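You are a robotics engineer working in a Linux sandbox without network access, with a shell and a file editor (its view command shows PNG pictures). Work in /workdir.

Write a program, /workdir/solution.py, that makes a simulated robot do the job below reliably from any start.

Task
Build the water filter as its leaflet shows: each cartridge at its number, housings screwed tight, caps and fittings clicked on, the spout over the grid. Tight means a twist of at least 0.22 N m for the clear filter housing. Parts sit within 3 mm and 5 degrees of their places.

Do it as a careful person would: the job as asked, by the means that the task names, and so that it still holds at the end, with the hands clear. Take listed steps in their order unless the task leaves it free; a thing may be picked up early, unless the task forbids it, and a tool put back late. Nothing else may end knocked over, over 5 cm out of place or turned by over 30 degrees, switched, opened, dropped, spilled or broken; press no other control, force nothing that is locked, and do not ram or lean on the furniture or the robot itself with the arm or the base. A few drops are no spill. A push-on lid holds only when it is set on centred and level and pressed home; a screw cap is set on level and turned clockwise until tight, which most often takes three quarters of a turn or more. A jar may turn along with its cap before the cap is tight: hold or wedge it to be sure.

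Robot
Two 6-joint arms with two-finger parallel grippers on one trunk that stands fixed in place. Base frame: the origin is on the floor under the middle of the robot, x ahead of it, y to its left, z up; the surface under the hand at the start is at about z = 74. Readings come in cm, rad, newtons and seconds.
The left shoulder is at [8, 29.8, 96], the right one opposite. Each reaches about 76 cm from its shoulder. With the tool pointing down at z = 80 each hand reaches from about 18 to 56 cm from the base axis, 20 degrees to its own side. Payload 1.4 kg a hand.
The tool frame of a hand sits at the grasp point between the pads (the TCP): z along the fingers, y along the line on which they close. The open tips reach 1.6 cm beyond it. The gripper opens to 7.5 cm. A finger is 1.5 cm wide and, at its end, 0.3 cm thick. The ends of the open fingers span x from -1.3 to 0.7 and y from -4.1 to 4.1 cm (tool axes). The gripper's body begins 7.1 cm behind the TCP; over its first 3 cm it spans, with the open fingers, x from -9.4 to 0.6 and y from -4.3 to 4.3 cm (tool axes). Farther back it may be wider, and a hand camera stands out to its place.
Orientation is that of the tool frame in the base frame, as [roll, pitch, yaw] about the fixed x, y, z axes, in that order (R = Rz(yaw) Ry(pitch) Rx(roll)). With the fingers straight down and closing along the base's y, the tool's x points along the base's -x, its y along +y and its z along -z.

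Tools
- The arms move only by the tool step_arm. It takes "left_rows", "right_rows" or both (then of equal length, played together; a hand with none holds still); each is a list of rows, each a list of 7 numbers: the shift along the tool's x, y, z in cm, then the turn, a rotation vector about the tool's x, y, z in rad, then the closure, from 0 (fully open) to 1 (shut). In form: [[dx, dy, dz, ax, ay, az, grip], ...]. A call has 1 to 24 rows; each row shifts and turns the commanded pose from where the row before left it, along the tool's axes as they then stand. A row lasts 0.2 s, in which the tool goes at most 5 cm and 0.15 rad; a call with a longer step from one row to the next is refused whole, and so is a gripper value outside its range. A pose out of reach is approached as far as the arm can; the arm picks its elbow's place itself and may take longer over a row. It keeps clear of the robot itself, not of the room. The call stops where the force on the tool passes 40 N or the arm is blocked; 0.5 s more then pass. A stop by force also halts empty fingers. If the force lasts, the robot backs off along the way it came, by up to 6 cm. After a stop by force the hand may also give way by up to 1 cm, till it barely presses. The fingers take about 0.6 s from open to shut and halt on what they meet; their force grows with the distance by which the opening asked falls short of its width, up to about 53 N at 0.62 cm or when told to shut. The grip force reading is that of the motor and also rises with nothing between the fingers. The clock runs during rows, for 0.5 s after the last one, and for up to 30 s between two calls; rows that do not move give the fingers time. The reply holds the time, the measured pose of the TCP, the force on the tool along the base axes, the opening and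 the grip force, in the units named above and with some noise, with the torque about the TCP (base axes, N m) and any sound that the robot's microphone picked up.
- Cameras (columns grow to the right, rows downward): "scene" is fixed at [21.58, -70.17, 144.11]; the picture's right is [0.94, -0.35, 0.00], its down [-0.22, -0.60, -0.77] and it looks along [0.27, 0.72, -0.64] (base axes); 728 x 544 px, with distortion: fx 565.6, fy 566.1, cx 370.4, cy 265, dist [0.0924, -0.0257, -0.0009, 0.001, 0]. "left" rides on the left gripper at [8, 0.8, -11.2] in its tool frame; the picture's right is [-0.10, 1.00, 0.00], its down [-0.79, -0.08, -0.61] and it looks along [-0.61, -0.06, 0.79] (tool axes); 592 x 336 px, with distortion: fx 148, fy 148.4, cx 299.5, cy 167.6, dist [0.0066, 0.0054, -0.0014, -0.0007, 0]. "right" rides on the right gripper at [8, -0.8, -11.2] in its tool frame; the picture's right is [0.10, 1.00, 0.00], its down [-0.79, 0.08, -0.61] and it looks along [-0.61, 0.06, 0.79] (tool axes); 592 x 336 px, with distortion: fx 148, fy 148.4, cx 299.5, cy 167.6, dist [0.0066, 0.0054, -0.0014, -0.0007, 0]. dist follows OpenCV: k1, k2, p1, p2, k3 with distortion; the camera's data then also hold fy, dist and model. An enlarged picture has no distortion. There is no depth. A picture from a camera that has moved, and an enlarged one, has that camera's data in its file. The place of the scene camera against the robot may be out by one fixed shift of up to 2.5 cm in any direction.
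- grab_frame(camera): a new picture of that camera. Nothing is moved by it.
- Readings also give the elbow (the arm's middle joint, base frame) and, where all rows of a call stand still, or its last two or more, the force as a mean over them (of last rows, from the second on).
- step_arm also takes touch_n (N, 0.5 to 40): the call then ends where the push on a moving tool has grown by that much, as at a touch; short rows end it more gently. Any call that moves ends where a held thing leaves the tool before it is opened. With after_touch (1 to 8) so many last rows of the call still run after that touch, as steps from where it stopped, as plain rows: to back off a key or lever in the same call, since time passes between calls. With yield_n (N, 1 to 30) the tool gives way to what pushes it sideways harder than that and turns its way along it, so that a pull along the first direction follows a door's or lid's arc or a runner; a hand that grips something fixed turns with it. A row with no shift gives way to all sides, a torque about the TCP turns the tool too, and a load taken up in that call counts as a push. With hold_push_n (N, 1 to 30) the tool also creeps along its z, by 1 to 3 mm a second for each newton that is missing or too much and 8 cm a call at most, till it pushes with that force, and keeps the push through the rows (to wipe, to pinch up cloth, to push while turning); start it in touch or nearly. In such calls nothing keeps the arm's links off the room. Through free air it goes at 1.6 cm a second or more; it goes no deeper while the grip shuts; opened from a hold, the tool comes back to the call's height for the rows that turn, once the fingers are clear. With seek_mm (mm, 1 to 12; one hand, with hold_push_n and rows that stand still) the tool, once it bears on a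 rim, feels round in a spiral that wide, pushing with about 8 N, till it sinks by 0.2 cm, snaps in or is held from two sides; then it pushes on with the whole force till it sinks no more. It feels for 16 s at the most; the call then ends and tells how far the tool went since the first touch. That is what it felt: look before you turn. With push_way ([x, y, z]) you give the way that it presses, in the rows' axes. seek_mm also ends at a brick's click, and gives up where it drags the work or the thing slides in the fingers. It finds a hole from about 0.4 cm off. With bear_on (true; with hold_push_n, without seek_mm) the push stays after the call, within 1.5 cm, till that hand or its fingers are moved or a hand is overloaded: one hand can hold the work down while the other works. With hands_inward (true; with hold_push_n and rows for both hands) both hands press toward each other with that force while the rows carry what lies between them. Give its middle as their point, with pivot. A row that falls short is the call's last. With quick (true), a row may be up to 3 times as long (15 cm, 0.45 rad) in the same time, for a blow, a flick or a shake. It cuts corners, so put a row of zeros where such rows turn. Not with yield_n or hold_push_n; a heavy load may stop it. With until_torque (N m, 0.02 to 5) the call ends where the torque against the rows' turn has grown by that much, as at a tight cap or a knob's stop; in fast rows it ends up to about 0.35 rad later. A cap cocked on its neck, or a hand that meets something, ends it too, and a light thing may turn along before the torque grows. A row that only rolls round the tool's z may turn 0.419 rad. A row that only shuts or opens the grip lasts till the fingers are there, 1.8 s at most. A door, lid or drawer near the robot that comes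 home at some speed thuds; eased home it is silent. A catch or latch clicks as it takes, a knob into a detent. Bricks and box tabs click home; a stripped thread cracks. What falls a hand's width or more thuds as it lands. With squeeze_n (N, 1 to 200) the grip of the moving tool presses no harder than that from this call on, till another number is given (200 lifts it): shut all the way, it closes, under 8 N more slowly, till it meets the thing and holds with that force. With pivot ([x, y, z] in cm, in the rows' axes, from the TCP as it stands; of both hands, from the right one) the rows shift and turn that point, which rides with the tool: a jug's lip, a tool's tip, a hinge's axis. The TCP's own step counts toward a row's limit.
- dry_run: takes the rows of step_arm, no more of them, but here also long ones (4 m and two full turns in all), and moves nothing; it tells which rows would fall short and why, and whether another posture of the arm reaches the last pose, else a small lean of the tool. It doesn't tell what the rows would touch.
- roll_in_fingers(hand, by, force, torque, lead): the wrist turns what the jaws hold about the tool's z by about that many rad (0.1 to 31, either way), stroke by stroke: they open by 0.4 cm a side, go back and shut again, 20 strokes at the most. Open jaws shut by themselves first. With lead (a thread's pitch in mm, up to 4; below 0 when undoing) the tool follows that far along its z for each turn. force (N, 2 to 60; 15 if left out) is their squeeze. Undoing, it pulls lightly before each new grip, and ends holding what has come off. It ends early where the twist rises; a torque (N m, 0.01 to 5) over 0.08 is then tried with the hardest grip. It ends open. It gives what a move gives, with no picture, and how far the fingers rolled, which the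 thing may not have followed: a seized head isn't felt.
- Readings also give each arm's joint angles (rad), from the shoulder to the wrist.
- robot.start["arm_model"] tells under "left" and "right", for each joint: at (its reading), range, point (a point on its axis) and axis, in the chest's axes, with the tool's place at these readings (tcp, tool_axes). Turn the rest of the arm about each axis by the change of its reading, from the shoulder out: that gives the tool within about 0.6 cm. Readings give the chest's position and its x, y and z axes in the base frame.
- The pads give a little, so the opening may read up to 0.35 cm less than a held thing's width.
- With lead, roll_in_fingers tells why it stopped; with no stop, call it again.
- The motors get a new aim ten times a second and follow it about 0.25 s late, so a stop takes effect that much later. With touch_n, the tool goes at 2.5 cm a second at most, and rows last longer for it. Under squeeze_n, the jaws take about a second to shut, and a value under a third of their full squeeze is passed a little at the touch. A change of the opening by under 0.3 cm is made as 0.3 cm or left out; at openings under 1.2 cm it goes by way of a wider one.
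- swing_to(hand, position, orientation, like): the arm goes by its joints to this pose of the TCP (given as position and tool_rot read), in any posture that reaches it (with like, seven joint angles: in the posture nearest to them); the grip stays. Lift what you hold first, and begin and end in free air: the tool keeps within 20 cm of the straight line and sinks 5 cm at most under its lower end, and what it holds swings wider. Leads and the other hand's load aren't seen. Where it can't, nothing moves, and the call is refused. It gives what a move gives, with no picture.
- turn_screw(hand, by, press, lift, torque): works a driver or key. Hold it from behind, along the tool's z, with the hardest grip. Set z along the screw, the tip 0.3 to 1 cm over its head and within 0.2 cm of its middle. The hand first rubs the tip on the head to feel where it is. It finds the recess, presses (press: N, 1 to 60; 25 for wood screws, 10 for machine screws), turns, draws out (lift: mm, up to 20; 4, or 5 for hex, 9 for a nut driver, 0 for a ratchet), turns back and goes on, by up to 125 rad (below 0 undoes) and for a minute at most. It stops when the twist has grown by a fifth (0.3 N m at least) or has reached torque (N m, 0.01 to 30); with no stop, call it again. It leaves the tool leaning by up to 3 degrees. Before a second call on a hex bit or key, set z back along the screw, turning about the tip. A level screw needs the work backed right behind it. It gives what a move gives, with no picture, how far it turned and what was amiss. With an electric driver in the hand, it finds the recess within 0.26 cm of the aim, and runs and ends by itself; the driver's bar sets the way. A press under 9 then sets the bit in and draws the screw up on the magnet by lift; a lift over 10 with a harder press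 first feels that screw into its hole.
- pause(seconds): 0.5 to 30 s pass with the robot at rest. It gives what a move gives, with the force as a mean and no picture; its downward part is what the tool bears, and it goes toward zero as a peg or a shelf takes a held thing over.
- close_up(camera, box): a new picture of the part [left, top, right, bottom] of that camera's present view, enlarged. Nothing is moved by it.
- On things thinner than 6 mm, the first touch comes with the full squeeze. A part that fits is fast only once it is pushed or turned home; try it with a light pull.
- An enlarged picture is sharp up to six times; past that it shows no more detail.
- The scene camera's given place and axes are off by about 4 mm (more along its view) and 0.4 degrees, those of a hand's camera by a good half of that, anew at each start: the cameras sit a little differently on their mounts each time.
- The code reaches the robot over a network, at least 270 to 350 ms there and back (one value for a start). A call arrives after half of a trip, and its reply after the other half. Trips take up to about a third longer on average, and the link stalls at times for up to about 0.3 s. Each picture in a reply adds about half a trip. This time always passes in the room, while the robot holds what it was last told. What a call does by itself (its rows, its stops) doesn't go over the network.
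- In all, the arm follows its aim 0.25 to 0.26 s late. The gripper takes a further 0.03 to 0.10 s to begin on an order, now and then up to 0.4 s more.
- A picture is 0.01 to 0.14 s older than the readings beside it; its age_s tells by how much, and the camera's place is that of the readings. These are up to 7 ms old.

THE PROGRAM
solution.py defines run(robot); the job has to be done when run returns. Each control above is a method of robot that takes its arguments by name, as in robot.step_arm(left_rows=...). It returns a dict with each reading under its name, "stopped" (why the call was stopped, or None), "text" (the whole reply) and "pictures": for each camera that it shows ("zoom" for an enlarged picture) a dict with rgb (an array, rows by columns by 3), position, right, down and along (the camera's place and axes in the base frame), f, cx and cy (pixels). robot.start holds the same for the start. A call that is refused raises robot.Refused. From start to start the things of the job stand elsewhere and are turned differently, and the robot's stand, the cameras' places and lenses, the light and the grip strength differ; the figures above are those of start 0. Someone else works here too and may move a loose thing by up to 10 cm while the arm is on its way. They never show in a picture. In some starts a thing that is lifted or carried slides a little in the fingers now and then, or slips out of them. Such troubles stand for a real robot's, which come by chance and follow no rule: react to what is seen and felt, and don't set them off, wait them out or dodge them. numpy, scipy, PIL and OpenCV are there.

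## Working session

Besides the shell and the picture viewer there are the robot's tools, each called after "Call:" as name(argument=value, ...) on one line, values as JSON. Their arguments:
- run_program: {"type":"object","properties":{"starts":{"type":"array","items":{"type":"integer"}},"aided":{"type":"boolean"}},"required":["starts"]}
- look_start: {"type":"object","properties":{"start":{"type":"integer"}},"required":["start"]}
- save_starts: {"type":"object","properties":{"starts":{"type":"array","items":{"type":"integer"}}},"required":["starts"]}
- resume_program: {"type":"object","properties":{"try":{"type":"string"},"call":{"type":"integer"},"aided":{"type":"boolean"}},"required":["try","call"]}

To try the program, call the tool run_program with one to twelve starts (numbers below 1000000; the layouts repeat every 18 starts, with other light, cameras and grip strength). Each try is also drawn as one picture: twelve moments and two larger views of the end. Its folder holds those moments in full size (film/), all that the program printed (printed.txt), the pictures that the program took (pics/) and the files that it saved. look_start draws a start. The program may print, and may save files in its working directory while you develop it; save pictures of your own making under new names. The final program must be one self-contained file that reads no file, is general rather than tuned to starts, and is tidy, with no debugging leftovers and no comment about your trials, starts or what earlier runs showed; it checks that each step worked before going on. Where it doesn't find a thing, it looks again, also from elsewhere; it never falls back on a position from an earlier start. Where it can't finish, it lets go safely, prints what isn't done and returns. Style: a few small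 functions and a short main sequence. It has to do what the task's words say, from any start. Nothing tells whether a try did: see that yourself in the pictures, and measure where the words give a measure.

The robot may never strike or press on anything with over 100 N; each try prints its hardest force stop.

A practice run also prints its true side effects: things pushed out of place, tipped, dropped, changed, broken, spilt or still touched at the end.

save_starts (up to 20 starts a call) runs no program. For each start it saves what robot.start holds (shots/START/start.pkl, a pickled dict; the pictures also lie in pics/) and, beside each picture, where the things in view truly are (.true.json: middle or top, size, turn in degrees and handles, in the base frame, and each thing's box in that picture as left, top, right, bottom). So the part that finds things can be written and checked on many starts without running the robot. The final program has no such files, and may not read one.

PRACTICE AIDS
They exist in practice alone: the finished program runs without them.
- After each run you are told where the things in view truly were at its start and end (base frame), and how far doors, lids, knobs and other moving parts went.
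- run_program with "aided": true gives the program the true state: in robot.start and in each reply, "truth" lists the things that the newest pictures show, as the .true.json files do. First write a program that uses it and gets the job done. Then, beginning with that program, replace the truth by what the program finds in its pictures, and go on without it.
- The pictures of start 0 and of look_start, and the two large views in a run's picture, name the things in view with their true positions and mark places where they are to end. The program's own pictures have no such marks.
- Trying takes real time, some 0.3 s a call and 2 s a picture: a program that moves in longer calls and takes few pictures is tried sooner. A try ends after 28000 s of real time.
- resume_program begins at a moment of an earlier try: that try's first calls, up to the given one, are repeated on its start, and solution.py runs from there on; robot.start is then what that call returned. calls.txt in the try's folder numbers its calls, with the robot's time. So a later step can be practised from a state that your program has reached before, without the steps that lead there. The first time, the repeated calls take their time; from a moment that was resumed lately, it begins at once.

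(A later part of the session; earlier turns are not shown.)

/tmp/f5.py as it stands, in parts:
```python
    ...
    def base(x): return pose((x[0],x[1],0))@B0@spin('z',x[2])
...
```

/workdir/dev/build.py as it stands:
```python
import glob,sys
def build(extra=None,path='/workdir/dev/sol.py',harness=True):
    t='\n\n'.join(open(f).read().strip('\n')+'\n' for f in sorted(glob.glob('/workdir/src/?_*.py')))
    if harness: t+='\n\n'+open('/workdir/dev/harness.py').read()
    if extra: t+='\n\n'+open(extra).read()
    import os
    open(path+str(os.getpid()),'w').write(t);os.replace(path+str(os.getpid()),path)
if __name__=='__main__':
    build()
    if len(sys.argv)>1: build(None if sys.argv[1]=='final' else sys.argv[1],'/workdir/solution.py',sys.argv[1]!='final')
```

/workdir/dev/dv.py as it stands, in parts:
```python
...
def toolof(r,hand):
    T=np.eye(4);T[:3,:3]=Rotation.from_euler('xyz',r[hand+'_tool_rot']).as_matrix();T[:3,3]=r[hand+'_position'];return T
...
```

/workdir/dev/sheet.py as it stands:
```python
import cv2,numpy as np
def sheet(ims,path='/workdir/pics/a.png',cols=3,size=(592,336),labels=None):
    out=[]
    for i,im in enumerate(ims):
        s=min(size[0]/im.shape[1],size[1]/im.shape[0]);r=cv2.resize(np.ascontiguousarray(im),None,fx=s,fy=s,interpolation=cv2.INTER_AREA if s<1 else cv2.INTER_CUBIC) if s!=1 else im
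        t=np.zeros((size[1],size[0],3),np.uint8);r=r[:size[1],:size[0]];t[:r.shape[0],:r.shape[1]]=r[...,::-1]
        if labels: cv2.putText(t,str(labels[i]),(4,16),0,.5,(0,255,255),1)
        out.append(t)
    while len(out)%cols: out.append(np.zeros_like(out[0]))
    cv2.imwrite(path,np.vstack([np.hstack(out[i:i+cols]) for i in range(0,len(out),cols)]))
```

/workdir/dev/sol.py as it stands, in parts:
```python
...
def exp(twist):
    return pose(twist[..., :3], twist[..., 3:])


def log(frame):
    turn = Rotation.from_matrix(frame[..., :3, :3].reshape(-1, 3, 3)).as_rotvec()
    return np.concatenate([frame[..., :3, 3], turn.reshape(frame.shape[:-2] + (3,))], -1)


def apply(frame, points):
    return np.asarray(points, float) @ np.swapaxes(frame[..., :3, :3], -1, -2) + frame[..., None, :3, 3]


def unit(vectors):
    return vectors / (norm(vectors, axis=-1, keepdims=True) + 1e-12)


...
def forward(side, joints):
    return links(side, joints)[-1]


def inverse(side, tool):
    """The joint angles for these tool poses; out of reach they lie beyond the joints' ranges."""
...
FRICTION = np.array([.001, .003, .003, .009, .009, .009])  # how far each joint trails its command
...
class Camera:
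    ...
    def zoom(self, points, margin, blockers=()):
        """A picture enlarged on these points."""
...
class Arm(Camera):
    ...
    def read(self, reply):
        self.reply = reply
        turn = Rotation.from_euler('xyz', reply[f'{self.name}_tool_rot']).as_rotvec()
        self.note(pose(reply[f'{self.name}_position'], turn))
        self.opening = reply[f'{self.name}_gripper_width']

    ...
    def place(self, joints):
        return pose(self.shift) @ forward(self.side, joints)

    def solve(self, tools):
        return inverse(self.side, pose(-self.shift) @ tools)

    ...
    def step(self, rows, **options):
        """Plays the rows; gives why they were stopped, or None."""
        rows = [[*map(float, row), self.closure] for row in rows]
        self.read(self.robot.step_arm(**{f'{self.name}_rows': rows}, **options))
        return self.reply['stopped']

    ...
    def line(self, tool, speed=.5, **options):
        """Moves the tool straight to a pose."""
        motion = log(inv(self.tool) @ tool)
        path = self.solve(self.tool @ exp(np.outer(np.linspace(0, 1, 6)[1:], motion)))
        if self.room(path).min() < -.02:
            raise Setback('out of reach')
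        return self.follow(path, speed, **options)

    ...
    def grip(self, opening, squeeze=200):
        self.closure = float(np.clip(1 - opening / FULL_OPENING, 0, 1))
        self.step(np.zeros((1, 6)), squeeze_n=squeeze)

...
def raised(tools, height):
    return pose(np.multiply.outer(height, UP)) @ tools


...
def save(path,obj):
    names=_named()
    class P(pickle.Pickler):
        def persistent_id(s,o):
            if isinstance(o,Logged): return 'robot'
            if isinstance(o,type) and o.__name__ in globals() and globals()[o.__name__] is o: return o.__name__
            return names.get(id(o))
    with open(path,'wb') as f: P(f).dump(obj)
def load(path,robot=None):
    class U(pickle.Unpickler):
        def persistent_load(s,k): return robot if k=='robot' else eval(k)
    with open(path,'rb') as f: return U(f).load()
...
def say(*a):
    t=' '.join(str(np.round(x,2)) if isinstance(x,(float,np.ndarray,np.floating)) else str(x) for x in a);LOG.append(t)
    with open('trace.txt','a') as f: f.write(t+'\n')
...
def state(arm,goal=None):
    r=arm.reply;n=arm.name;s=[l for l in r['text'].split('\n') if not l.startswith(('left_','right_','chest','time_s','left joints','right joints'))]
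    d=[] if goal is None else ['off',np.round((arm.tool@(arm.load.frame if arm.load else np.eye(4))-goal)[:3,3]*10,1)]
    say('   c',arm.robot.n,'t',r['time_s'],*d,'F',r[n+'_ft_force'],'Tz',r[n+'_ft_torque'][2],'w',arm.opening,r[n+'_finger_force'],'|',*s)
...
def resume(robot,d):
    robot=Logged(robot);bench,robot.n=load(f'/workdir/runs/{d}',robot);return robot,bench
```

View /workdir/pics/a.png

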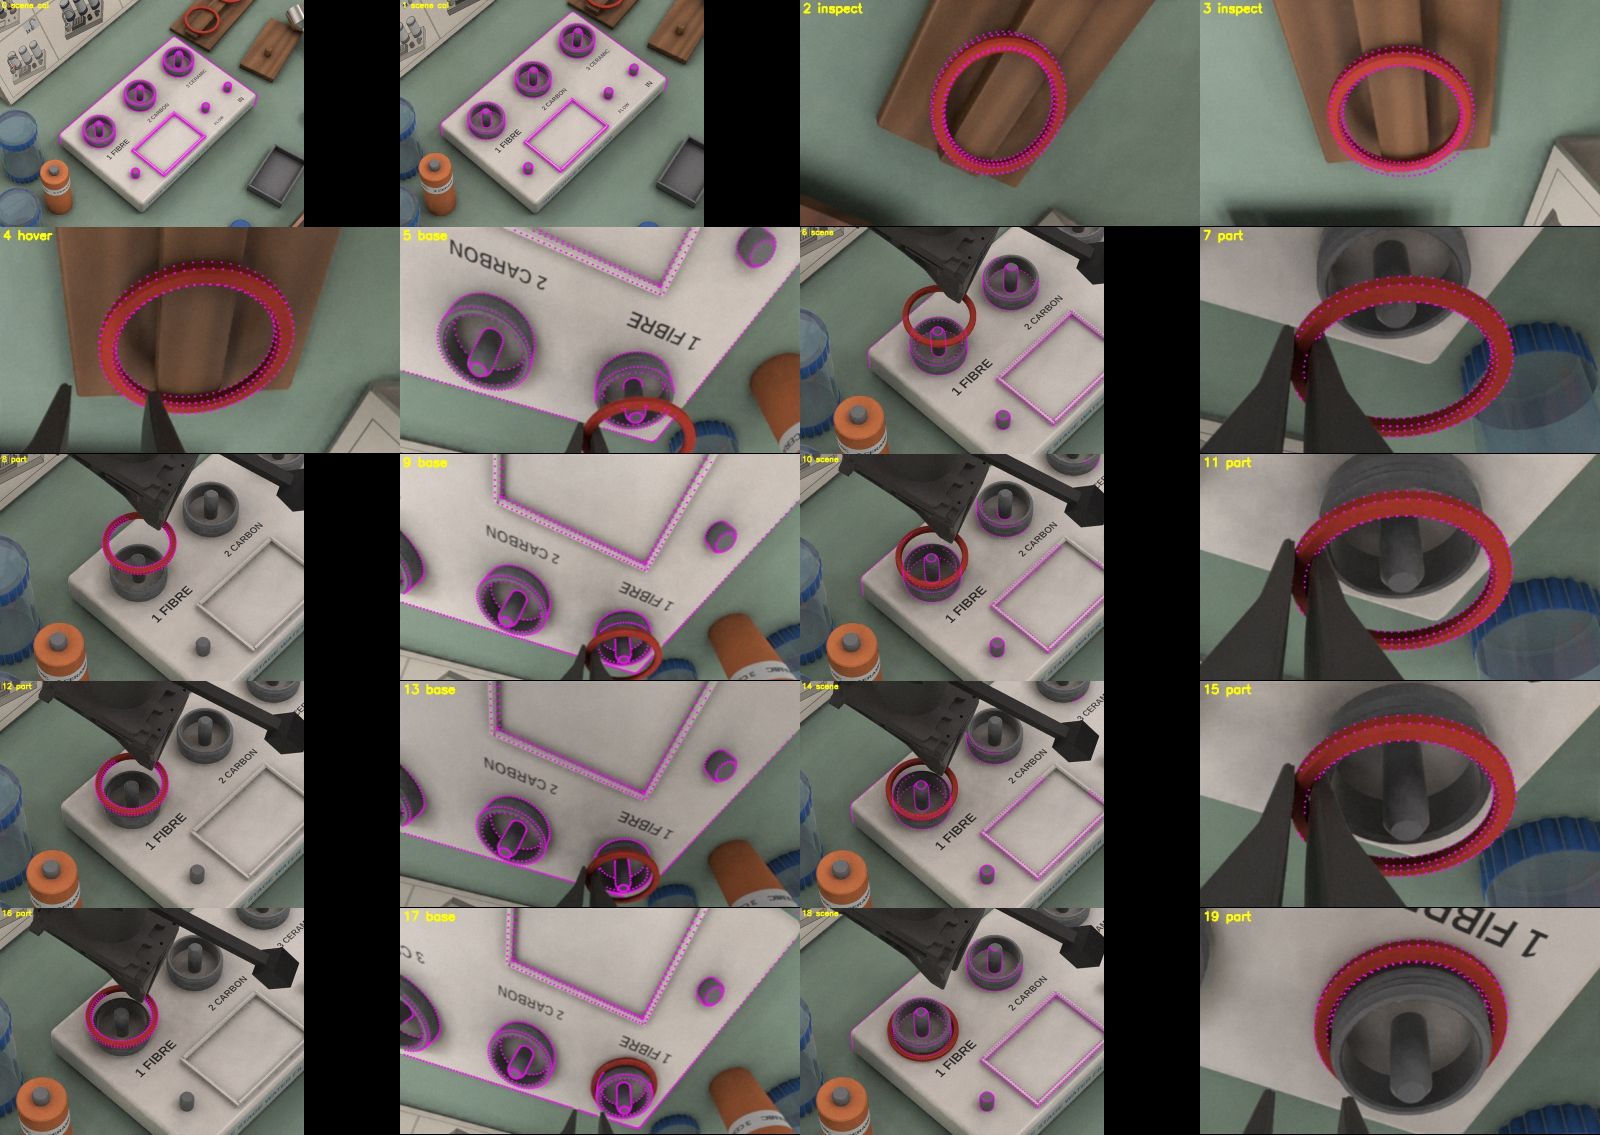

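```bash
cd /workdir; cat > dev/x5.py <<'E'
def nudge(arm,point,goal,comp,rows):
    here=apply(arm.tool,[point])[0]
    J=(apply(arm.place(arm.joints+1e-3*np.eye(6)[:3]),[point])[:,0]-here).T/1e-3
    ch=np.r_[np.linalg.solve(J,goal-here),0,0,0]
    trail=np.clip(arm.trail+5*ch,-FRICTION,FRICTION)
    aims=np.linspace(arm.aim,arm.aim+ch+comp*(trail-arm.trail),rows+1);tools=forward(arm.side,aims)
    arm.step(log(inv(tools[:-1])@tools[1:]));arm.aim,arm.trail=aims[-1],trail
def run(robot):
    robot,bench=resume(robot,'012_start17/state.pkl');b=bench.base.frame;arm=bench.working;R=np.random.default_rng(1)
    T0=raised(arm.tool,4);arm.line(T0);p=np.array([0,0,3.]);out={}
    for k in range(12):
        for mode in('line',(1,2),(0,2),(1,5),(.5,3)):
            T=T0@exp(R.normal(size=6)*(.3,.3,.3,.03,.03,.03));arm.line(raised(T,1));arm.line(T);g=apply(T,[p])[0];e=[apply(arm.tool,[p])[0]-g]
            for i in range(3):
                arm.line(T) if mode=='line' else nudge(arm,p,g,*mode)
                e.append(apply(arm.tool,[p])[0]-g)
            out.setdefault(mode,[]).append(e)
    for m,e in out.items(): say(m,np.sqrt((np.array(e)**2).mean(0)).round(3).tolist())
    e=[]
    for i in range(8):
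        a=apply(arm.tool,[p])[0];arm.grip(1.7+i%2);e.append(apply(arm.tool,[p])[0]-a)
    say(np.array(e)*10)
    save('log.pkl',robot.log)
E
cd dev; python build.py x5.py
```

```text
(no output)
```

Call:
resume_program(try="012_start17", call=172)

```text
start 17: the program ran to its end; ended at 756 s after 309 calls; force stops 0; side effects: none; picture: runs/013_start17/film.png
truly, at the start (base frame, cm): red seal ring middle [51.3, -27.7, 76.0], turned -84.0 degrees; white filter cartridge middle [30.6, 12.8, 79.1], turned 62.0 degrees; red seal ring middle [52.3, -36.0, 76.0], turned -84.0 degrees; black filter cartridge middle [47.6, 29.2, 79.1], turned -127.0 degrees; red seal ring middle [53.2, -44.4, 76.0], turned -84.0 degrees; orange filter cartridge middle [45.0, 11.4, 79.1], turned -93.0 degrees; grey drip dish middle [24.6, -13.5, 74.8], turned -80.0 degrees; steel drip grid middle [35.1, -46.0, 75.1], turned -180.0 degrees; blue end cap middle [23.0, -2.9, 74.7], turned 43.0 degrees; clear filter housing middle [53.2, 10.8, 79.8], turned -97.0 degrees; blue end cap middle [21.1, 10.8, 74.7], turned 50.0 degrees; clear filter housing middle [62.7, 18.9, 79.8], turned -98.0 degrees; blue end cap middle [25.9, 25.3, 74.7], turned 37.0 degrees; clear filter housing middle [44.0, 18.8, 79.8], turned -67.0 degrees; curved spout middle [34.1, -38.9, 75.8], turned -113.0 degrees; black flow knob middle [26.6, -26.0, 75.2], turned 154.0 degrees
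truly, at the end (base frame, cm): red seal ring middle [47.6, -17.2, 78.5], turned -120.0 degrees; white filter cartridge middle [30.6, 12.8, 79.1], turned 62.0 degrees; red seal ring middle [47.5, -8.3, 78.4], turned -4.0 degrees; black filter cartridge middle [47.6, 29.2, 79.1], turned -127.0 degrees; red seal ring middle [47.5, 0.6, 77.6], turned 21.0 degrees; orange filter cartridge middle [45.0, 11.4, 79.1], turned -93.0 degrees; grey drip dish middle [24.6, -13.5, 74.8], turned -80.0 degrees; steel drip grid middle [35.1, -46.0, 75.1], turned -180.0 degrees; blue end cap middle [23.0, -2.9, 74.7], turned 43.0 degrees; clear filter housing middle [53.2, 10.8, 79.8], turned -97.0 degrees; blue end cap middle [21.1, 10.8, 74.7], turned 50.0 degrees; clear filter housing middle [62.7, 18.9, 79.8], turned -98.0 degrees; blue end cap middle [25.9, 25.3, 74.7], turned 37.0 degrees; clear filter housing middle [44.0, 18.8, 79.8], turned -67.0 degrees; curved spout middle [34.1, -38.9, 75.8], turned -113.0 degrees; black flow knob middle [26.6, -26.0, 75.2], turned 154.0 degrees
```

```bash
cd /workdir; cat runs/013*/trace.txt
```

```text
line [[0.134, 0.088, 0.118], [0.184, 0.08, 0.095], [0.187, 0.092, 0.162], [0.149, 0.074, 0.129]]
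(1, 2) [[0.105, 0.081, 0.119], [0.274, 0.098, 0.138], [0.183, 0.072, 0.17], [0.242, 0.062, 0.141]]
(0, 2) [[0.108, 0.081, 0.103], [0.124, 0.035, 0.115], [0.056, 0.044, 0.158], [0.092, 0.037, 0.153]]
(1, 5) [[0.106, 0.07, 0.13], [0.239, 0.095, 0.118], [0.181, 0.106, 0.152], [0.218, 0.111, 0.133]]
(0.5, 3) [[0.119, 0.076, 0.122], [0.237, 0.087, 0.087], [0.156, 0.052, 0.193], [0.177, 0.072, 0.11]]
[[-0.1  -0.1   0.  ]
 [ 2.02  1.16  1.36]
 [ 0.18 -0.67 -0.29]
 [-2.3  -0.45 -1.6 ]
 [ 2.43  1.06  1.46]
 [ 0.18 -1.01 -0.3 ]
 [-0.86 -0.24 -0.27]
 [-1.04  0.54 -0.72]]
```

```bash
cd /workdir; cat > /tmp/m1.py <<'E'
exec(open('/workdir/dev/dv.py').read())
L=load('/workdir/runs/013_start17/log.pkl');bench,n=load('/workdir/runs/012_start17/state.pkl');arm=bench.working;h=arm.name
cmd=forward(arm.side,arm.aim);prev=arm.aim;pq=arm.angles
for i,(n,name,k,r) in enumerate(L):
    rows=np.array(k[h+'_rows'])
    for x in rows: cmd=cmd@exp(x[:6])
    a=inverse(arm.side,cmd);q=inverse(arm.side,toolof(r,h))
    if i<32 or i>len(L)-12: print(n,len(rows),'dcmd',np.round((a-prev)*1e3).astype(int),'dq',np.round((q-pq)*1e3,1),'cmd-q',np.round((a-q)*1e3).astype(int),r[h+'_ft_force'])
    prev,pq=a,q
print(r['text'])
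E
python /tmp/m1.py
```

```text
173 4 dcmd [  0 -38 -96 133   0   0] dq [ -1.3 -39.4 -94.8 127.1   2.    0.4] cmd-q [ 1 -7 -8 16  5 -9] [0.4, 0.0, -1.0]
174 3 dcmd [ -6  37 -81  94 -45  -1] dq [ -4.3  28.  -86.3  95.  -33.2  -0.9] cmd-q [ 0  2 -3 15 -7 -9] [-4.2, -2.2, 0.6]
175 2 dcmd [ -2   8  41 -55  -3   0] dq [ -3.6   2.4  43.4 -36.8  -7.4  -1.9] cmd-q [ 1  8 -5 -3 -2 -8] [-0.2, 0.7, 1.3]
176 2 dcmd [  4   6 -14   0  23   9] dq [  2.9   7.6 -10.4  -4.2   9.7  -0.7] cmd-q [ 2  6 -9  1 11  2] [-2.5, -0.7, -0.7]
177 2 dcmd [ -3  -8   8  22 -23  13] dq [-1.7  0.6 -2.5 17.5 -7.8  1.9] cmd-q [ 1 -2  2  5 -4 12] [-4.2, -1.0, 0.5]
178 2 dcmd [  3  -2   5 -31  18   0] dq [  1.7  -1.8   6.7 -20.    2.1   2. ] cmd-q [ 2 -3  0 -6 11 11] [0.1, -0.5, -1.0]
179 3 dcmd [ 13 -36  11  -9  47  22] dq [ 10.4 -29.7   9.1  -8.2  43.6  20.2] cmd-q [ 4 -9  2 -7 15 13] [4.4, 1.5, 0.0]
180 2 dcmd [  2   0  31 -37   0   2] dq [  4.9  -3.1  33.7 -34.7   8.7   4.2] cmd-q [ 1 -6  0 -9  6 11] [4.5, 1.2, 1.2]
181 2 dcmd [  1  10 -11   0   0   0] dq [ -1.8   4.2 -12.   -2.4   0.2   0.3] cmd-q [ 4  0  1 -7  6 11] [-4.5, -1.1, -0.1]
182 2 dcmd [ 3 -8 16  0  0  0] dq [  2.1  -8.4  29.9 -13.3  -0.5  -0.1] cmd-q [  4   0 -13   6   7  11] [4.9, 0.8, 0.8]
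183 2 dcmd [  0  -3 -11   0   0   0] dq [ 0.  -4.3 -7.2 -2.7 -0.6  0.3] cmd-q [  5   2 -17   9   7  10] [3.3, 1.3, 0.0]
184 2 dcmd [ -5  12 -53  79   2 -45] dq [ -4.6   7.5 -61.7  75.3  -0.2 -25. ] cmd-q [  5   6  -8  12   9 -10] [-4.3, -1.1, -0.5]
185 2 dcmd [  4   4  45 -69   2  -2] dq [  3.7   7.7  31.5 -42.5   0.6  -8.2] cmd-q [  5   2   5 -14  10  -4] [-1.3, 0.0, 0.8]
186 2 dcmd [-2  2 -2  0  0  0] dq [-0.8  4.5 -0.7 -3.7 -0.  -0.8] cmd-q [  4  -1   4 -10  10  -3] [-4.5, -0.5, -0.2]
187 2 dcmd [-1 -6  3  0  0  0] dq [ 0.  -1.6  2.  -0.4  0.   0. ] cmd-q [ 2 -5  5 -9 10 -3] [2.0, 0.1, 0.7]
188 2 dcmd [-1 -4  2  0  0  0] dq [-1.8 -4.1 11.5 -7.2 -0.1 -1.8] cmd-q [ 3 -5 -4 -2 10 -2] [4.6, 1.9, -0.1]
189 3 dcmd [  -9   54 -126  130  -36   48] dq [  -5.5   42.4 -120.9  114.1  -20.    33.7] cmd-q [ 0  6 -9 13 -6 13] [-4.2, -1.0, -0.4]
190 2 dcmd [ -4  10  39 -57  10 -22] dq [ -6.2  10.1  35.8 -36.1  -1.3  -2.3] cmd-q [ 2  6 -5 -8  6 -7] [-0.4, 1.4, 1.0]
191 5 dcmd [  3   2 -12   0   0   0] dq [ 2.1  6.7 -8.9 -8.4  2.1  0.2] cmd-q [ 3  1 -8  1  4 -7] [2.0, 0.5, 0.3]
192 5 dcmd [  0 -17  19   0   0   0] dq [  0.3 -15.4  20.4  -1.7  -1.4   0.2] cmd-q [ 3 -1 -9  2  5 -7] [5.8, 1.8, 0.5]
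193 5 dcmd [ -3   9 -11   0   0   0] dq [-3.5  3.1 -9.1  1.2  1.  -3.4] cmd-q [  3   5 -11   1   4  -4] [-2.9, -1.0, -0.5]
194 2 dcmd [ -6 -11 -33  32 -18 -27] dq [ -3.6  -4.9 -29.4  18.5 -10.4 -17.9] cmd-q [  1   0 -15  14  -3 -12] [1.0, -0.7, -1.5]
195 2 dcmd [ -3  11  35 -59   7  -9] dq [ -2.4   4.   24.4 -37.2   1.2 -12.3] cmd-q [ 1  7 -4 -7  2 -9] [0.5, -0.4, 1.6]
196 3 dcmd [ 1  3 -1  0  0  0] dq [-0.1 -0.3  1.8 -8.  -1.6 -2. ] cmd-q [ 2 10 -7  1  4 -7] [-0.2, -0.3, 0.7]
197 3 dcmd [-1 -5  8  0  0  0] dq [ 0.2 -0.7 12.6 -5.2  1.5  0.1] cmd-q [  1   6 -11   6   2  -7] [-2.9, -0.8, -0.1]
198 3 dcmd [ 1 -5  1  0  0  0] dq [ 0.6  1.3 -9.9  1.6  0.3 -1.3] cmd-q [ 1  0  0  4  2 -5] [-2.0, -0.3, -0.5]
199 3 dcmd [ 24 -78  93 -12  89  63] dq [ 19.1 -75.7 100.2  -6.5  76.   43.5] cmd-q [ 6 -2 -7 -1 15 14] [5.5, 0.8, 0.0]
200 2 dcmd [  5  10  22 -40   0   2] dq [  5.3   6.2  14.1 -32.6   3.3   7.5] cmd-q [ 5  2  0 -9 12  9] [1.1, 0.1, 0.6]
201 2 dcmd [ -3  -8   8  -8 -17 -24] dq [ -0.5  -1.2  12.3 -17.9   0.3  -7.4] cmd-q [ 3 -5 -5  2 -6 -7] [5.4, 1.4, 0.8]
202 2 dcmd [  0  -1 -11  28  -7  11] dq [-0.  -1.5 -7.9 17.  -8.7  0.8] cmd-q [ 3 -4 -8 13 -4  3] [-0.5, 0.2, -1.9]
203 2 dcmd [  0   5   9 -25  24   6] dq [-0.5  1.3 -1.  -5.9  9.1 -0.3] cmd-q [ 3  0  2 -6 11 10] [-2.7, -0.8, 0.1]
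204 4 dcmd [-21 -24  -4 -21 -92 -67] dq [-19.9 -14.1  -2.4 -21.1 -74.5 -47.5] cmd-q [  2 -10   1  -6  -6 -10] [-1.1, 0.0, -0.8]
471 3 dcmd [ 0  8 -7  0  0  0] dq [ 1.5  7.1 -0.5 -4.5  0.5 -0.5] cmd-q [  6  -4  14 -10  10  -4] [-3.8, -0.3, 0.2]
472 3 dcmd [-2 -5  5  0  0  0] dq [-0.5  0.1 -0.9  0.9 -0.  -0.5] cmd-q [  5 -10  19 -11  10  -4] [1.2, 1.1, 0.5]
473 3 dcmd [ 0 -2  2  0  0  0] dq [-1.6 -0.6  5.9 -1.9 -0.3 -1.7] cmd-q [  7 -11  15  -9  11  -2] [2.3, 0.8, 1.1]
474 1 dcmd [0 0 0 0 0 0] dq [-0.1 -0.6  1.  -0.4 -0.  -0.1] cmd-q [  7 -10  14  -9  11  -2] [3.0, 0.8, 0.1]
475 1 dcmd [0 0 0 0 0 0] dq [ 1.8  0.2 -7.1 -0.8  1.3  1. ] cmd-q [  5 -10  21  -8   9  -3] [-1.5, -1.3, -0.2]
476 1 dcmd [0 0 0 0 0 0] dq [-2.   0.3  0.7 -0.6 -1.  -1.1] cmd-q [  7 -11  21  -7  10  -2] [2.1, 0.4, 0.6]
477 1 dcmd [0 0 0 0 0 0] dq [ 1.4 -0.9  8.8 -1.   1.6 -0.7] cmd-q [  6 -10  12  -6   9  -1] [2.8, -0.5, 0.2]
478 1 dcmd [0 0 0 0 0 0] dq [  1.2   1.7 -10.    0.6   1.3   1.4] cmd-q [  4 -11  22  -7   7  -2] [-3.8, -0.1, -0.7]
479 1 dcmd [0 0 0 0 0 0] dq [-2.3  0.6  0.2  0.2  0.2 -0.3] cmd-q [  7 -12  22  -7   7  -2] [2.9, 0.7, -0.3]
480 1 dcmd [0 0 0 0 0 0] dq [-0.7 -2.1  5.2 -1.5 -1.7 -0.8] cmd-q [  7 -10  17  -5   9  -1] [2.4, 0.8, 0.6]
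481 1 dcmd [0 0 0 0 0 0] dq [ 2.9 -1.5  5.5 -2.8  2.5  1.9] cmd-q [ 4 -8 11 -3  6 -3] [0.9, -0.3, 0.1]
time_s: 755.9
left_position: [22.97, 43.36, 101.9]
left_tool_rot: [-3.089, 0.111, -2.356]
left_ft_force: [-0.5, 0.9, 0.4]
left_mean force: [-0.16, -0.04, 0.05]
left_ft_torque: [0.02, 0.01, -0.02]
left_gripper_width: 7.5
left_finger_force: 0.1
left_joint angles: [-0.716, -0.14, 0.0, 1.787, 1.381, 1.525, 0.07]
left_elbow: [4.69, 28.89, 122.11]
right_position: [45.68, -15.36, 86.96]
right_tool_rot: [2.997, 0.073, -2.587]
right_ft_force: [0.9, -0.3, 0.1]
right_mean force: [2.09, 1.1, 0.04]
right_ft_torque: [0.05, 0.01, -0.02]
right_gripper_width: 2.69
right_finger_force: 0.1
right_joint angles: [0.316, 0.787, 0.0, 1.162, 1.155, 1.412, -0.243]
right_elbow: [25.71, -23.61, 114.6]
right joints allow a turn about the tool's z of: [2.269, -1.745]
chest position: [-0.01, 0.0, 96.0]
chest axes: [[1.0, 0.0, 0.0], [0.0, 1.0, 0.0], [0.0, 0.0, 1.0]]
```

```bash
cd /workdir; python - <<'E'
import json,glob,numpy as np
np.set_printoptions(precision=2,suppress=True)
F=sorted(glob.glob('runs/012_start17/pics/*zoom.json'));P=[(f[-13:-10],json.load(open(f))) for f in F]
print(P[5][1])
P=[p for p in P if p[1]['position'][2]<110]
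for (n,a),(m,b) in zip(P,P[1:]):
    d=np.array(b['position'])-a['position']
    if abs(d).max()<.3: print(n,m,d*10,(np.array(b['along'])-a['along'])*1e3)
E
cat > dev/x5.py <<'E'
def run(robot):
    robot,bench=resume(robot,'012_start17/state.pkl');b=bench.base.frame;arm=bench.working
    T0=raised(arm.tool,4);arm.line(T0);h=arm.name
    def show(tag):
        say(tag,np.round((arm.angles-q0)*1e3,1),arm.reply[h+'_ft_force'])
    q0=arm.angles
    for i in range(5): arm.read(robot.pause(seconds=.5+i%2*2));show('pause')
    for i in range(5): arm.step(np.zeros((1,6)));show('1row')
    for i in range(5): arm.step(np.zeros((8,6)));show('8row')
    for i in range(4): arm.read(robot.pause(seconds=.5));show('pause')
    o=[a for a in bench.arms if a is not arm][0]
    for i in range(4): o.step(np.zeros((1,6)));arm.read(o.reply);show('other')
    for i in range(5): arm.step(np.zeros((1,6)),touch_n=30);show('touch')
    for i in range(5): arm.step(np.zeros((2,6)),yield_n=20);show('yield')
    for i in range(6): arm.step(np.zeros((1,6)));show('1row')
E
cd dev; python build.py x5.py
```

```text
{'position': [49.07, -32.17, 88.06], 'right': [0.9936, 0.1125, -0.0113], 'down': [0.0693, -0.5271, 0.847], 'along': [0.0893, -0.8424, -0.5315], 'f': 844.5, 'cx': 170.7, 'cy': 354.7, 'age_s': 0.125}
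113 114 [ 0.   0.  -0.1] [-0.1  0.  -0.2]
117 119 [0. 0. 0.] [0.1 0.2 0.1]
122 123 [ 0.   0.1 -0.2] [ 1.  -0.8  0.9]
128 129 [0.  0.  0.1] [0.1 0.1 0.1]
145 146 [ 0.   0.1 -0.1] [0.1 0.  0.1]
153 154 [0. 0. 0.] [ 0.   0.  -0.1]
160 162 [0. 0. 0.] [0.  0.  0.1]
166 167 [0.  0.  0.1] [0.2 0.1 0.2]
183 184 [ 0.   0.  -0.1] [-0.1  0.   0. ]
191 192 [0.1 0.1 0.1] [0.4 0.2 0.3]
199 200 [0. 0. 0.] [ 0.2 -0.1  0. ]
205 206 [0.  0.  0.1] [0.3 0.1 0.3]
```

Call:
resume_program(try="012_start17", call=172)

```text
start 17: the program ran to its end; ended at 370 s after 40 calls; force stops 0; side effects: none; picture: runs/014_start17/film.png
truly, at the start (base frame, cm): red seal ring middle [51.3, -27.7, 76.0], turned -84.0 degrees; white filter cartridge middle [30.6, 12.8, 79.1], turned 62.0 degrees; red seal ring middle [52.3, -36.0, 76.0], turned -84.0 degrees; black filter cartridge middle [47.6, 29.2, 79.1], turned -127.0 degrees; red seal ring middle [53.2, -44.4, 76.0], turned -84.0 degrees; orange filter cartridge middle [45.0, 11.4, 79.1], turned -93.0 degrees; grey drip dish middle [24.6, -13.5, 74.8], turned -80.0 degrees; steel drip grid middle [35.1, -46.0, 75.1], turned -180.0 degrees; blue end cap middle [23.0, -2.9, 74.7], turned 43.0 degrees; clear filter housing middle [53.2, 10.8, 79.8], turned -97.0 degrees; blue end cap middle [21.1, 10.8, 74.7], turned 50.0 degrees; clear filter housing middle [62.7, 18.9, 79.8], turned -98.0 degrees; blue end cap middle [25.9, 25.3, 74.7], turned 37.0 degrees; clear filter housing middle [44.0, 18.8, 79.8], turned -67.0 degrees; curved spout middle [34.1, -38.9, 75.8], turned -113.0 degrees; black flow knob middle [26.6, -26.0, 75.2], turned 154.0 degrees
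truly, at the end (base frame, cm): red seal ring middle [47.6, -17.2, 78.5], turned -120.0 degrees; white filter cartridge middle [30.6, 12.8, 79.1], turned 62.0 degrees; red seal ring middle [47.5, -8.3, 78.4], turned -4.0 degrees; black filter cartridge middle [47.6, 29.2, 79.1], turned -127.0 degrees; red seal ring middle [47.5, 0.6, 77.6], turned 21.0 degrees; orange filter cartridge middle [45.0, 11.4, 79.1], turned -93.0 degrees; grey drip dish middle [24.6, -13.5, 74.8], turned -80.0 degrees; steel drip grid middle [35.1, -46.0, 75.1], turned -180.0 degrees; blue end cap middle [23.0, -2.9, 74.7], turned 43.0 degrees; clear filter housing middle [53.2, 10.8, 79.8], turned -97.0 degrees; blue end cap middle [21.1, 10.8, 74.7], turned 50.0 degrees; clear filter housing middle [62.7, 18.9, 79.8], turned -98.0 degrees; blue end cap middle [25.9, 25.3, 74.7], turned 37.0 degrees; clear filter housing middle [44.0, 18.8, 79.8], turned -67.0 degrees; curved spout middle [34.1, -38.9, 75.8], turned -113.0 degrees; black flow knob middle [26.6, -26.0, 75.2], turned 154.0 degrees
```

```bash
cd /workdir; cat runs/014*/trace.txt
```

```text
pause [-0.2 -0.  -1.   5.9  1.1  0.7] [1.5, 0.8, -1.6]
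pause [ 0.4 -1.5 -0.7  5.1  0.6  0.4] [0.6, 0.4, -1.0]
pause [ 0.2 -1.1 -1.   5.   0.6  0.1] [0.0, -0.2, -1.4]
pause [-0.1 -1.6 -1.9  5.4  0.4 -0.1] [-0.4, 0.1, -0.9]
pause [-0.1 -1.2 -2.9  6.1  0.4 -0.2] [-0.2, 0.5, -0.5]
1row [ 0.6 -1.4 -3.5  6.7  0.4  0.5] [1.3, 0.4, -0.6]
1row [ 0.5 -1.  -4.5  7.4  0.4  0.5] [0.5, 0.4, 0.4]
1row [ 0.5 -1.  -4.5  7.4  0.4  0.5] [0.7, 0.4, -0.8]
1row [ 0.3 -3.3 -1.1  4.4  0.   0.3] [0.4, 0.2, -1.1]
1row [ 0.3 -2.9 -2.2  5.   0.   0.3] [0.2, -0.3, -1.2]
8row [ 0.3 -2.9 -2.5  5.4  0.   0.3] [0.6, -0.2, -0.7]
8row [-0.3 -3.5 -2.7  6.3 -0.  -0.3] [0.5, 0.7, -0.7]
8row [-0.3 -3.6 -3.   6.6 -0.  -0.3] [1.5, -0.1, 0.0]
8row [-0.4 -3.2 -4.   7.3 -0.  -0.4] [1.6, 0.2, -1.1]
8row [-0.6 -5.5 -0.6  4.3 -0.4 -0.5] [0.6, -0.1, -1.0]
pause [-0.6 -5.5 -0.6  4.3 -0.4 -0.5] [0.9, 0.3, -1.0]
pause [-0.6 -5.6 -0.9  4.6 -0.4 -0.5] [0.7, -0.2, -1.0]
pause [-0.6 -5.6 -0.9  4.6 -0.4 -0.5] [0.6, 0.3, 0.0]
pause [-0.6 -5.6 -1.2  5.  -0.4 -0.5] [0.9, 0.8, -0.5]
other [-0.6 -5.6 -1.2  5.  -0.4 -0.5] [0.1, 0.0, 0.5]
other [-0.6 -5.6 -1.2  5.  -0.4 -0.5] [0.7, 1.4, -0.1]
other [-0.6 -5.6 -1.2  5.  -0.4 -0.5] [0.8, 0.8, -1.5]
other [ 0.2 -4.5 -2.4  4.9 -0.4  0.2] [0.9, 0.5, -0.9]
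touch [ 0.9 -5.  -1.6  4.1  1.6  1. ] [1.0, 0.3, 0.0]
touch [ 0.9 -5.  -1.6  4.1  1.6  1. ] [0.4, 0.4, -0.3]
touch [ 1.  -4.8 -2.   4.6  1.5 -0.9] [-0.1, 0.7, -0.7]
touch [ 1.  -4.9 -2.3  4.9  1.5 -0.9] [0.3, 0.5, -0.7]
touch [ 1.  -4.9 -2.3  4.9  1.5 -0.9] [0.0, 0.5, 0.7]
yield [ 1.  -4.9 -2.3  4.9  1.5 -0.9] [1.0, 0.1, 0.4]
yield [ 1.  -4.9 -2.3  4.9  1.5 -0.9] [0.3, 1.0, -0.2]
yield [ 1.  -4.9 -2.3  4.9  1.5 -0.9] [0.7, 0.3, -0.2]
yield [ 1.  -5.  -2.6  5.3  1.5 -0.9] [0.1, 1.2, -0.9]
yield [ 1.  -5.  -2.6  5.3  1.5 -0.9] [-0.8, -0.1, -0.8]
1row [ 1.  -5.  -2.6  5.3  1.5 -0.9] [0.3, 0.4, -1.0]
1row [ 0.8 -5.1 -2.3  5.2  1.5 -1.1] [0.2, 0.9, -0.9]
1row [ 0.8 -5.1 -2.3  5.2  1.5 -1.1] [0.9, 0.0, 0.3]
1row [ 0.8 -5.1 -2.3  5.2  1.5 -1.1] [0.5, 0.8, 0.3]
1row [ 1.  -5.  -2.9  5.6  1.5 -0.9] [0.0, 0.2, -0.1]
1row [ 1.  -5.  -2.9  5.6  1.5 -0.9] [0.1, 0.7, -1.0]
```

```bash
cd /workdir; cat > dev/x5.py <<'E'
def run(robot):
    robot,bench=resume(robot,'012_start17/state.pkl');b=bench.base.frame;arm=bench.working
    T0=raised(arm.tool,4);arm.line(T0);h=arm.name
    def show(tag):
        say(tag,arm.reply['time_s'],np.round((np.array(arm.reply[h+'_position'])-p0)*10,1),np.round((np.array(arm.reply[h+'_tool_rot'])-r0)*1e3),arm.reply[h+'_ft_force'])
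    p0=np.array(arm.reply[h+'_position']);r0=np.array(arm.reply[h+'_tool_rot'])
    def move(d,n):
        R=forward(arm.side,arm.angles)[:3,:3];arm.step(np.tile(np.r_[np.array(d)@R/n,0,0,0],(n,1)));show(f'move {d} {n}')
    for d,n in(((.5,0,0),1),((.2,0,0),1),((-1,0,0),2),((-.2,0,0),4),((0,0,-.5),2)):
        move(d,n)
        for i in range(3): arm.read(robot.pause(seconds=.5));show('  pause')
        for i in range(2): arm.step(np.zeros((1,6)));show('  1row')
        for i in range(3): arm.grip(1.7+i%2);show('  grip')
E
cd dev; python build.py x5.py
```

```text
(no output)
```

Call:
resume_program(try="012_start17", call=172)

```text
start 17: the program ran to its end; ended at 370 s after 46 calls; force stops 0; side effects: none; picture: runs/015_start17/film.png
truly, at the start (base frame, cm): red seal ring middle [51.3, -27.7, 76.0], turned -84.0 degrees; white filter cartridge middle [30.6, 12.8, 79.1], turned 62.0 degrees; red seal ring middle [52.3, -36.0, 76.0], turned -84.0 degrees; black filter cartridge middle [47.6, 29.2, 79.1], turned -127.0 degrees; red seal ring middle [53.2, -44.4, 76.0], turned -84.0 degrees; orange filter cartridge middle [45.0, 11.4, 79.1], turned -93.0 degrees; grey drip dish middle [24.6, -13.5, 74.8], turned -80.0 degrees; steel drip grid middle [35.1, -46.0, 75.1], turned -180.0 degrees; blue end cap middle [23.0, -2.9, 74.7], turned 43.0 degrees; clear filter housing middle [53.2, 10.8, 79.8], turned -97.0 degrees; blue end cap middle [21.1, 10.8, 74.7], turned 50.0 degrees; clear filter housing middle [62.7, 18.9, 79.8], turned -98.0 degrees; blue end cap middle [25.9, 25.3, 74.7], turned 37.0 degrees; clear filter housing middle [44.0, 18.8, 79.8], turned -67.0 degrees; curved spout middle [34.1, -38.9, 75.8],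 turned -113.0 degrees; black flow knob middle [26.6, -26.0, 75.2], turned 154.0 degrees
truly, at the end (base frame, cm): red seal ring middle [47.6, -17.2, 78.5], turned -120.0 degrees; white filter cartridge middle [30.6, 12.8, 79.1], turned 62.0 degrees; red seal ring middle [47.5, -8.3, 78.4], turned -4.0 degrees; black filter cartridge middle [47.6, 29.2, 79.1], turned -127.0 degrees; red seal ring middle [47.5, 0.6, 77.6], turned 21.0 degrees; orange filter cartridge middle [45.0, 11.4, 79.1], turned -93.0 degrees; grey drip dish middle [24.6, -13.5, 74.8], turned -80.0 degrees; steel drip grid middle [35.1, -46.0, 75.1], turned -180.0 degrees; blue end cap middle [23.0, -2.9, 74.7], turned 43.0 degrees; clear filter housing middle [53.2, 10.8, 79.8], turned -97.0 degrees; blue end cap middle [21.1, 10.8, 74.7], turned 50.0 degrees; clear filter housing middle [62.7, 18.9, 79.8], turned -98.0 degrees; blue end cap middle [25.9, 25.3, 74.7], turned 37.0 degrees; clear filter housing middle [44.0, 18.8, 79.8], turned -67.0 degrees; curved spout middle [34.1, -38.9, 75.8], turned -113.0 degrees; black flow knob middle [26.6, -26.0, 75.2], turned 154.0 degrees
```

```bash
cd /workdir; cat runs/015*/trace.txt
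```

```text
move (0.5, 0, 0) 1 313.9 [ 5.1 -0.3  4.7] [ 2.  7. -1.] [-4.2, -2.2, 0.5]
  pause 315.3 [ 4.9 -0.4  5. ] [1. 5. 0.] [-4.2, -0.6, -0.3]
  pause 316.8 [ 4.9 -0.4  5. ] [1. 5. 0.] [-4.1, -0.6, 0.4]
  pause 318.1 [ 5.  -0.4  5. ] [1. 5. 0.] [-3.6, -0.6, -0.7]
  1row 319.2 [ 5.  -0.4  5. ] [1. 5. 0.] [-3.3, -1.1, 0.1]
  1row 320.3 [ 5.1 -0.4  5. ] [1. 5. 0.] [-2.4, -0.8, 0.1]
  grip 321.4 [ 5.1 -0.4  5. ] [1. 5. 0.] [-3.5, -1.2, 0.3]
  grip 322.6 [5.2 0.1 5.4] [1. 5. 0.] [-4.4, -1.1, -0.1]
  grip 323.9 [5.1 0.1 5.3] [4. 6. 2.] [-0.1, -0.5, 0.4]
move (0.2, 0, 0) 1 325.0 [6.6 0.5 5. ] [4. 6. 2.] [-5.4, -1.4, -0.9]
  pause 326.4 [6.4 0.4 5. ] [1. 4. 2.] [-3.9, -1.6, -0.9]
  pause 327.8 [6.5 0.5 5. ] [1. 4. 2.] [-3.0, -1.2, -0.3]
  pause 329.2 [6.5 0.5 5. ] [1. 4. 2.] [-3.9, -1.2, -0.3]
  1row 330.3 [6.6 0.5 5. ] [1. 4. 2.] [-3.1, -1.3, -0.3]
  1row 331.4 [6.6 0.5 5. ] [1. 4. 2.] [-2.8, -1.4, -0.7]
  grip 332.5 [6.6 0.5 5. ] [1. 4. 2.] [-2.8, -1.3, -0.1]
  grip 333.8 [ 5.1 -0.3  3.7] [ 0. -1.  2.] [-2.3, -0.7, -0.5]
  grip 335.1 [ 5.9 -0.6  4. ] [2. 0. 2.] [-3.4, -0.5, -0.6]
move (-1, 0, 0) 2 336.4 [-5.  -1.6  2. ] [ -2. -17.   6.] [5.0, 1.2, 0.2]
  pause 337.8 [-4.6 -1.7  2.1] [ -2. -14.   5.] [4.8, 2.7, -1.3]
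  pause 339.2 [-4.6 -1.7  2.1] [ -2. -14.   5.] [3.1, 2.1, 1.2]
  pause 340.6 [-4.6 -1.7  2.2] [ -2. -14.   5.] [3.4, 0.9, 0.5]
  1row 341.6 [-4.7 -1.7  2.2] [ -2. -14.   5.] [3.7, 1.2, -1.1]
  1row 342.7 [-4.7 -1.7  2.3] [ -2. -14.   5.] [4.3, 0.4, 0.1]
  grip 343.8 [-4.7 -1.7  2.3] [ -2. -14.   5.] [3.6, 1.5, -0.9]
  grip 345.1 [-4.7 -1.5  2.4] [ -2. -12.   5.] [1.2, 1.1, -1.3]
  grip 346.4 [-4.7 -1.3  2.5] [  0. -12.   5.] [1.3, -0.5, -0.9]
move (-0.2, 0, 0) 4 348.0 [-6.5 -1.   2.6] [  0. -12.   7.] [5.0, 1.5, 0.1]
  pause 349.4 [-6.4 -1.   2.6] [  0. -12.   9.] [4.2, 2.0, -0.1]
  pause 350.8 [-6.5 -0.9  2.7] [  0. -12.   9.] [3.9, 0.3, 0.2]
  pause 352.1 [-6.5 -0.9  2.7] [  0. -12.   9.] [4.8, 0.3, -0.1]
  1row 353.2 [-6.5 -0.9  2.8] [  0. -12.   9.] [3.3, 0.3, -0.3]
  1row 354.3 [-6.5 -0.9  2.8] [  0. -12.   9.] [3.6, 0.1, 0.3]
  grip 355.4 [-6.6 -0.9  2.9] [  0. -10.   9.] [3.9, 0.1, 0.4]
  grip 356.8 [-5.6 -1.2  3.2] [ 0. -8.  7.] [4.0, 0.6, 0.8]
  grip 358.1 [-6.1 -1.7  2.7] [ -2. -10.   5.] [4.4, 1.2, 0.4]
move (0, 0, -0.5) 2 359.4 [-6.8 -2.1 -1.8] [ -2. -10.   5.] [3.6, 1.0, 0.5]
  pause 360.7 [-6.5 -1.9 -1.9] [-2. -9.  5.] [2.3, 1.0, 0.8]
  pause 362.1 [-6.5 -1.9 -1.8] [-2. -9.  5.] [2.5, 0.8, -0.1]
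  pause 363.4 [-6.5 -1.9 -1.8] [-2. -9.  5.] [3.0, 0.1, -0.1]
  1row 364.5 [-6.5 -1.9 -1.8] [-2. -9.  5.] [1.6, 0.6, -0.4]
  1row 365.7 [-6.5 -1.9 -1.7] [-2. -9.  5.] [1.7, 0.5, 0.3]
  grip 366.8 [-6.5 -1.9 -1.7] [-2. -9.  5.] [1.5, 0.7, -0.2]
  grip 368.1 [-6.6 -0.9 -2.3] [ 0. -7.  9.] [4.0, 0.5, -0.1]
  grip 369.3 [-6.4 -1.8 -2.2] [ 0. -6.  6.] [2.7, 0.8, 0.0]
```

```bash
cd /workdir; cat > dev/x5.py <<'E'
def nudge(arm,point,goal,comp,rows,gain):
    here=apply(arm.tool,[point])[0];E=np.eye(6)[[0,2]]
    J=(apply(arm.place(arm.joints+1e-3*E),[point])[:,0]-here).T[:2]/1e-3
    ch=gain*np.linalg.solve(J,(goal-here)[:2])@E
    trail=np.clip(arm.trail+5*ch,-FRICTION,FRICTION)
    aims=np.linspace(arm.aim,arm.aim+ch+comp*(trail-arm.trail),rows+1);tools=forward(arm.side,aims)
    arm.step(log(inv(tools[:-1])@tools[1:]));arm.aim,arm.trail=aims[-1],trail
def run(robot):
    robot,bench=resume(robot,'012_start17/state.pkl');b=bench.base.frame;arm=bench.working;R=np.random.default_rng(1)
    T0=raised(arm.tool,4);arm.line(T0);p=np.array([0,0,3.]);out={}
    for k in range(14):
        for mode in((0,1,1),(0,3,1),(.3,3,1),(0,6,1)):
            T=T0@exp(R.normal(size=6)*(.5,.5,.3,.05,.05,.05));arm.line(raised(T,1.5));arm.line(T,.2);g=apply(T,[p])[0];e=[apply(arm.tool,[p])[0]-g]
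            for i in range(4):
                nudge(arm,p,g,*mode)
                e.append(apply(arm.tool,[p])[0]-g)
            out.setdefault(mode,[]).append(e)
    for m,e in out.items(): say(m,np.sqrt((np.array(e)**2).mean(0)).round(2).tolist(),np.sort(np.minimum.accumulate(norm(np.array(e)[...,:2],axis=2),1)[:,-1]))
    save('log.pkl',(out,robot.log))
E
cd dev; python build.py x5.py
```

```text
(no output)
```

Call:
resume_program(try="012_start17", call=172)

```text
start 17: the program ran to its end; ended at 856 s after 337 calls; force stops 0; side effects: none; picture: runs/016_start17/film.png
truly, at the start (base frame, cm): red seal ring middle [51.3, -27.7, 76.0], turned -84.0 degrees; white filter cartridge middle [30.6, 12.8, 79.1], turned 62.0 degrees; red seal ring middle [52.3, -36.0, 76.0], turned -84.0 degrees; black filter cartridge middle [47.6, 29.2, 79.1], turned -127.0 degrees; red seal ring middle [53.2, -44.4, 76.0], turned -84.0 degrees; orange filter cartridge middle [45.0, 11.4, 79.1], turned -93.0 degrees; grey drip dish middle [24.6, -13.5, 74.8], turned -80.0 degrees; steel drip grid middle [35.1, -46.0, 75.1], turned -180.0 degrees; blue end cap middle [23.0, -2.9, 74.7], turned 43.0 degrees; clear filter housing middle [53.2, 10.8, 79.8], turned -97.0 degrees; blue end cap middle [21.1, 10.8, 74.7], turned 50.0 degrees; clear filter housing middle [62.7, 18.9, 79.8], turned -98.0 degrees; blue end cap middle [25.9, 25.3, 74.7], turned 37.0 degrees; clear filter housing middle [44.0, 18.8, 79.8], turned -67.0 degrees; curved spout middle [34.1, -38.9, 75.8], turned -113.0 degrees; black flow knob middle [26.6, -26.0, 75.2], turned 154.0 degrees
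truly, at the end (base frame, cm): red seal ring middle [47.6, -17.2, 78.5], turned -120.0 degrees; white filter cartridge middle [30.6, 12.8, 79.1], turned 62.0 degrees; red seal ring middle [47.5, -8.3, 78.4], turned -4.0 degrees; black filter cartridge middle [47.6, 29.2, 79.1], turned -127.0 degrees; red seal ring middle [47.5, 0.6, 77.6], turned 21.0 degrees; orange filter cartridge middle [45.0, 11.4, 79.1], turned -93.0 degrees; grey drip dish middle [24.6, -13.5, 74.8], turned -80.0 degrees; steel drip grid middle [35.1, -46.0, 75.1], turned -180.0 degrees; blue end cap middle [23.0, -2.9, 74.7], turned 43.0 degrees; clear filter housing middle [53.2, 10.8, 79.8], turned -97.0 degrees; blue end cap middle [21.1, 10.8, 74.7], turned 50.0 degrees; clear filter housing middle [62.7, 18.9, 79.8], turned -98.0 degrees; blue end cap middle [25.9, 25.3, 74.7], turned 37.0 degrees; clear filter housing middle [44.0, 18.8, 79.8], turned -67.0 degrees; curved spout middle [34.1, -38.9, 75.8], turned -113.0 degrees; black flow knob middle [26.6, -26.0, 75.2], turned 154.0 degrees
```

```bash
cd /workdir; cat runs/016*/trace.txt
```

```text
(0, 1, 1) [[0.1, 0.07, 0.1], [0.11, 0.05, 0.11], [0.06, 0.04, 0.16], [0.11, 0.04, 0.17], [0.13, 0.04, 0.16]] [0.01 0.02 0.02 0.02 0.03 0.03 0.04 0.04 0.04 0.05 0.06 0.06 0.06 0.07]
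(0, 3, 1) [[0.12, 0.09, 0.16], [0.09, 0.05, 0.11], [0.13, 0.05, 0.17], [0.11, 0.05, 0.19], [0.09, 0.03, 0.19]] [0.01 0.02 0.02 0.02 0.03 0.03 0.04 0.04 0.06 0.06 0.06 0.06 0.06 0.13]
(0.3, 3, 1) [[0.14, 0.1, 0.16], [0.18, 0.06, 0.14], [0.17, 0.06, 0.26], [0.18, 0.06, 0.15], [0.14, 0.05, 0.26]] [0.01 0.01 0.01 0.03 0.03 0.03 0.05 0.06 0.06 0.06 0.08 0.11 0.13 0.16]
(0, 6, 1) [[0.12, 0.06, 0.14], [0.11, 0.05, 0.14], [0.11, 0.04, 0.21], [0.12, 0.05, 0.18], [0.11, 0.06, 0.27]] [0.01 0.01 0.02 0.02 0.02 0.03 0.03 0.04 0.04 0.05 0.06 0.11 0.12 0.16]
```

```bash
cd /workdir; cat > /tmp/m2.py <<'E'
exec(open('/workdir/dev/dv.py').read())
out,L=load('/workdir/runs/016_start17/log.pkl')
for m,e in out.items():
    e=np.array(e);r=e@unit(np.array([40,15,0]));a=r[:,:-1].ravel();b=r[:,1:].ravel();k=a@b/(a@a)
    print(m,'k',k.round(2),'res',(b-k*a).std().round(3),'z drift',e[:,:,2].mean(0).round(2))
    if m[:2]==(0,1): print(np.round(r*10,1))
E
python /tmp/m2.py
```

```text
(0, 1, 1) k -0.55 res 0.088 z drift [-0.01 -0.06 -0.13 -0.14 -0.12]
[[-0.6  0.  -0.2 -0.   0.7]
 [-0.4  0.   0.   0.1  1.6]
 [-0.4  0.1  0.1 -0.2 -0.2]
 [ 0.5  0.9 -0.3  0.6  0.6]
 [-0.7  0.6  0.8 -1.   2.2]
 [-1.8  0.9 -1.3  3.5 -0.4]
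 [-0.2  1.1  0.1 -0.9 -0.9]
 [ 1.6 -0.6  1.4 -1.7  3.5]
 [-0.7 -0.2 -0.2  0.5 -0.1]
 [-0.7  0.1  0.   0.2  0.2]
 [ 0.4 -0.2  0.2  0.3  0.2]
 [-1.1  1.6 -0.6 -1.3  0.1]
 [-0.8  1.2 -0.1 -0.2 -0.3]
 [-1.9  3.4 -0.7 -0.5 -0.4]]
(0, 3, 1) k -0.36 res 0.098 z drift [ 0.11 -0.02 -0.08 -0.14 -0.14]
(0.3, 3, 1) k -0.71 res 0.114 z drift [ 0.04  0.04 -0.16 -0.07 -0.19]
(0, 6, 1) k -0.55 res 0.1 z drift [ 0.04 -0.09 -0.15 -0.13 -0.22]
```

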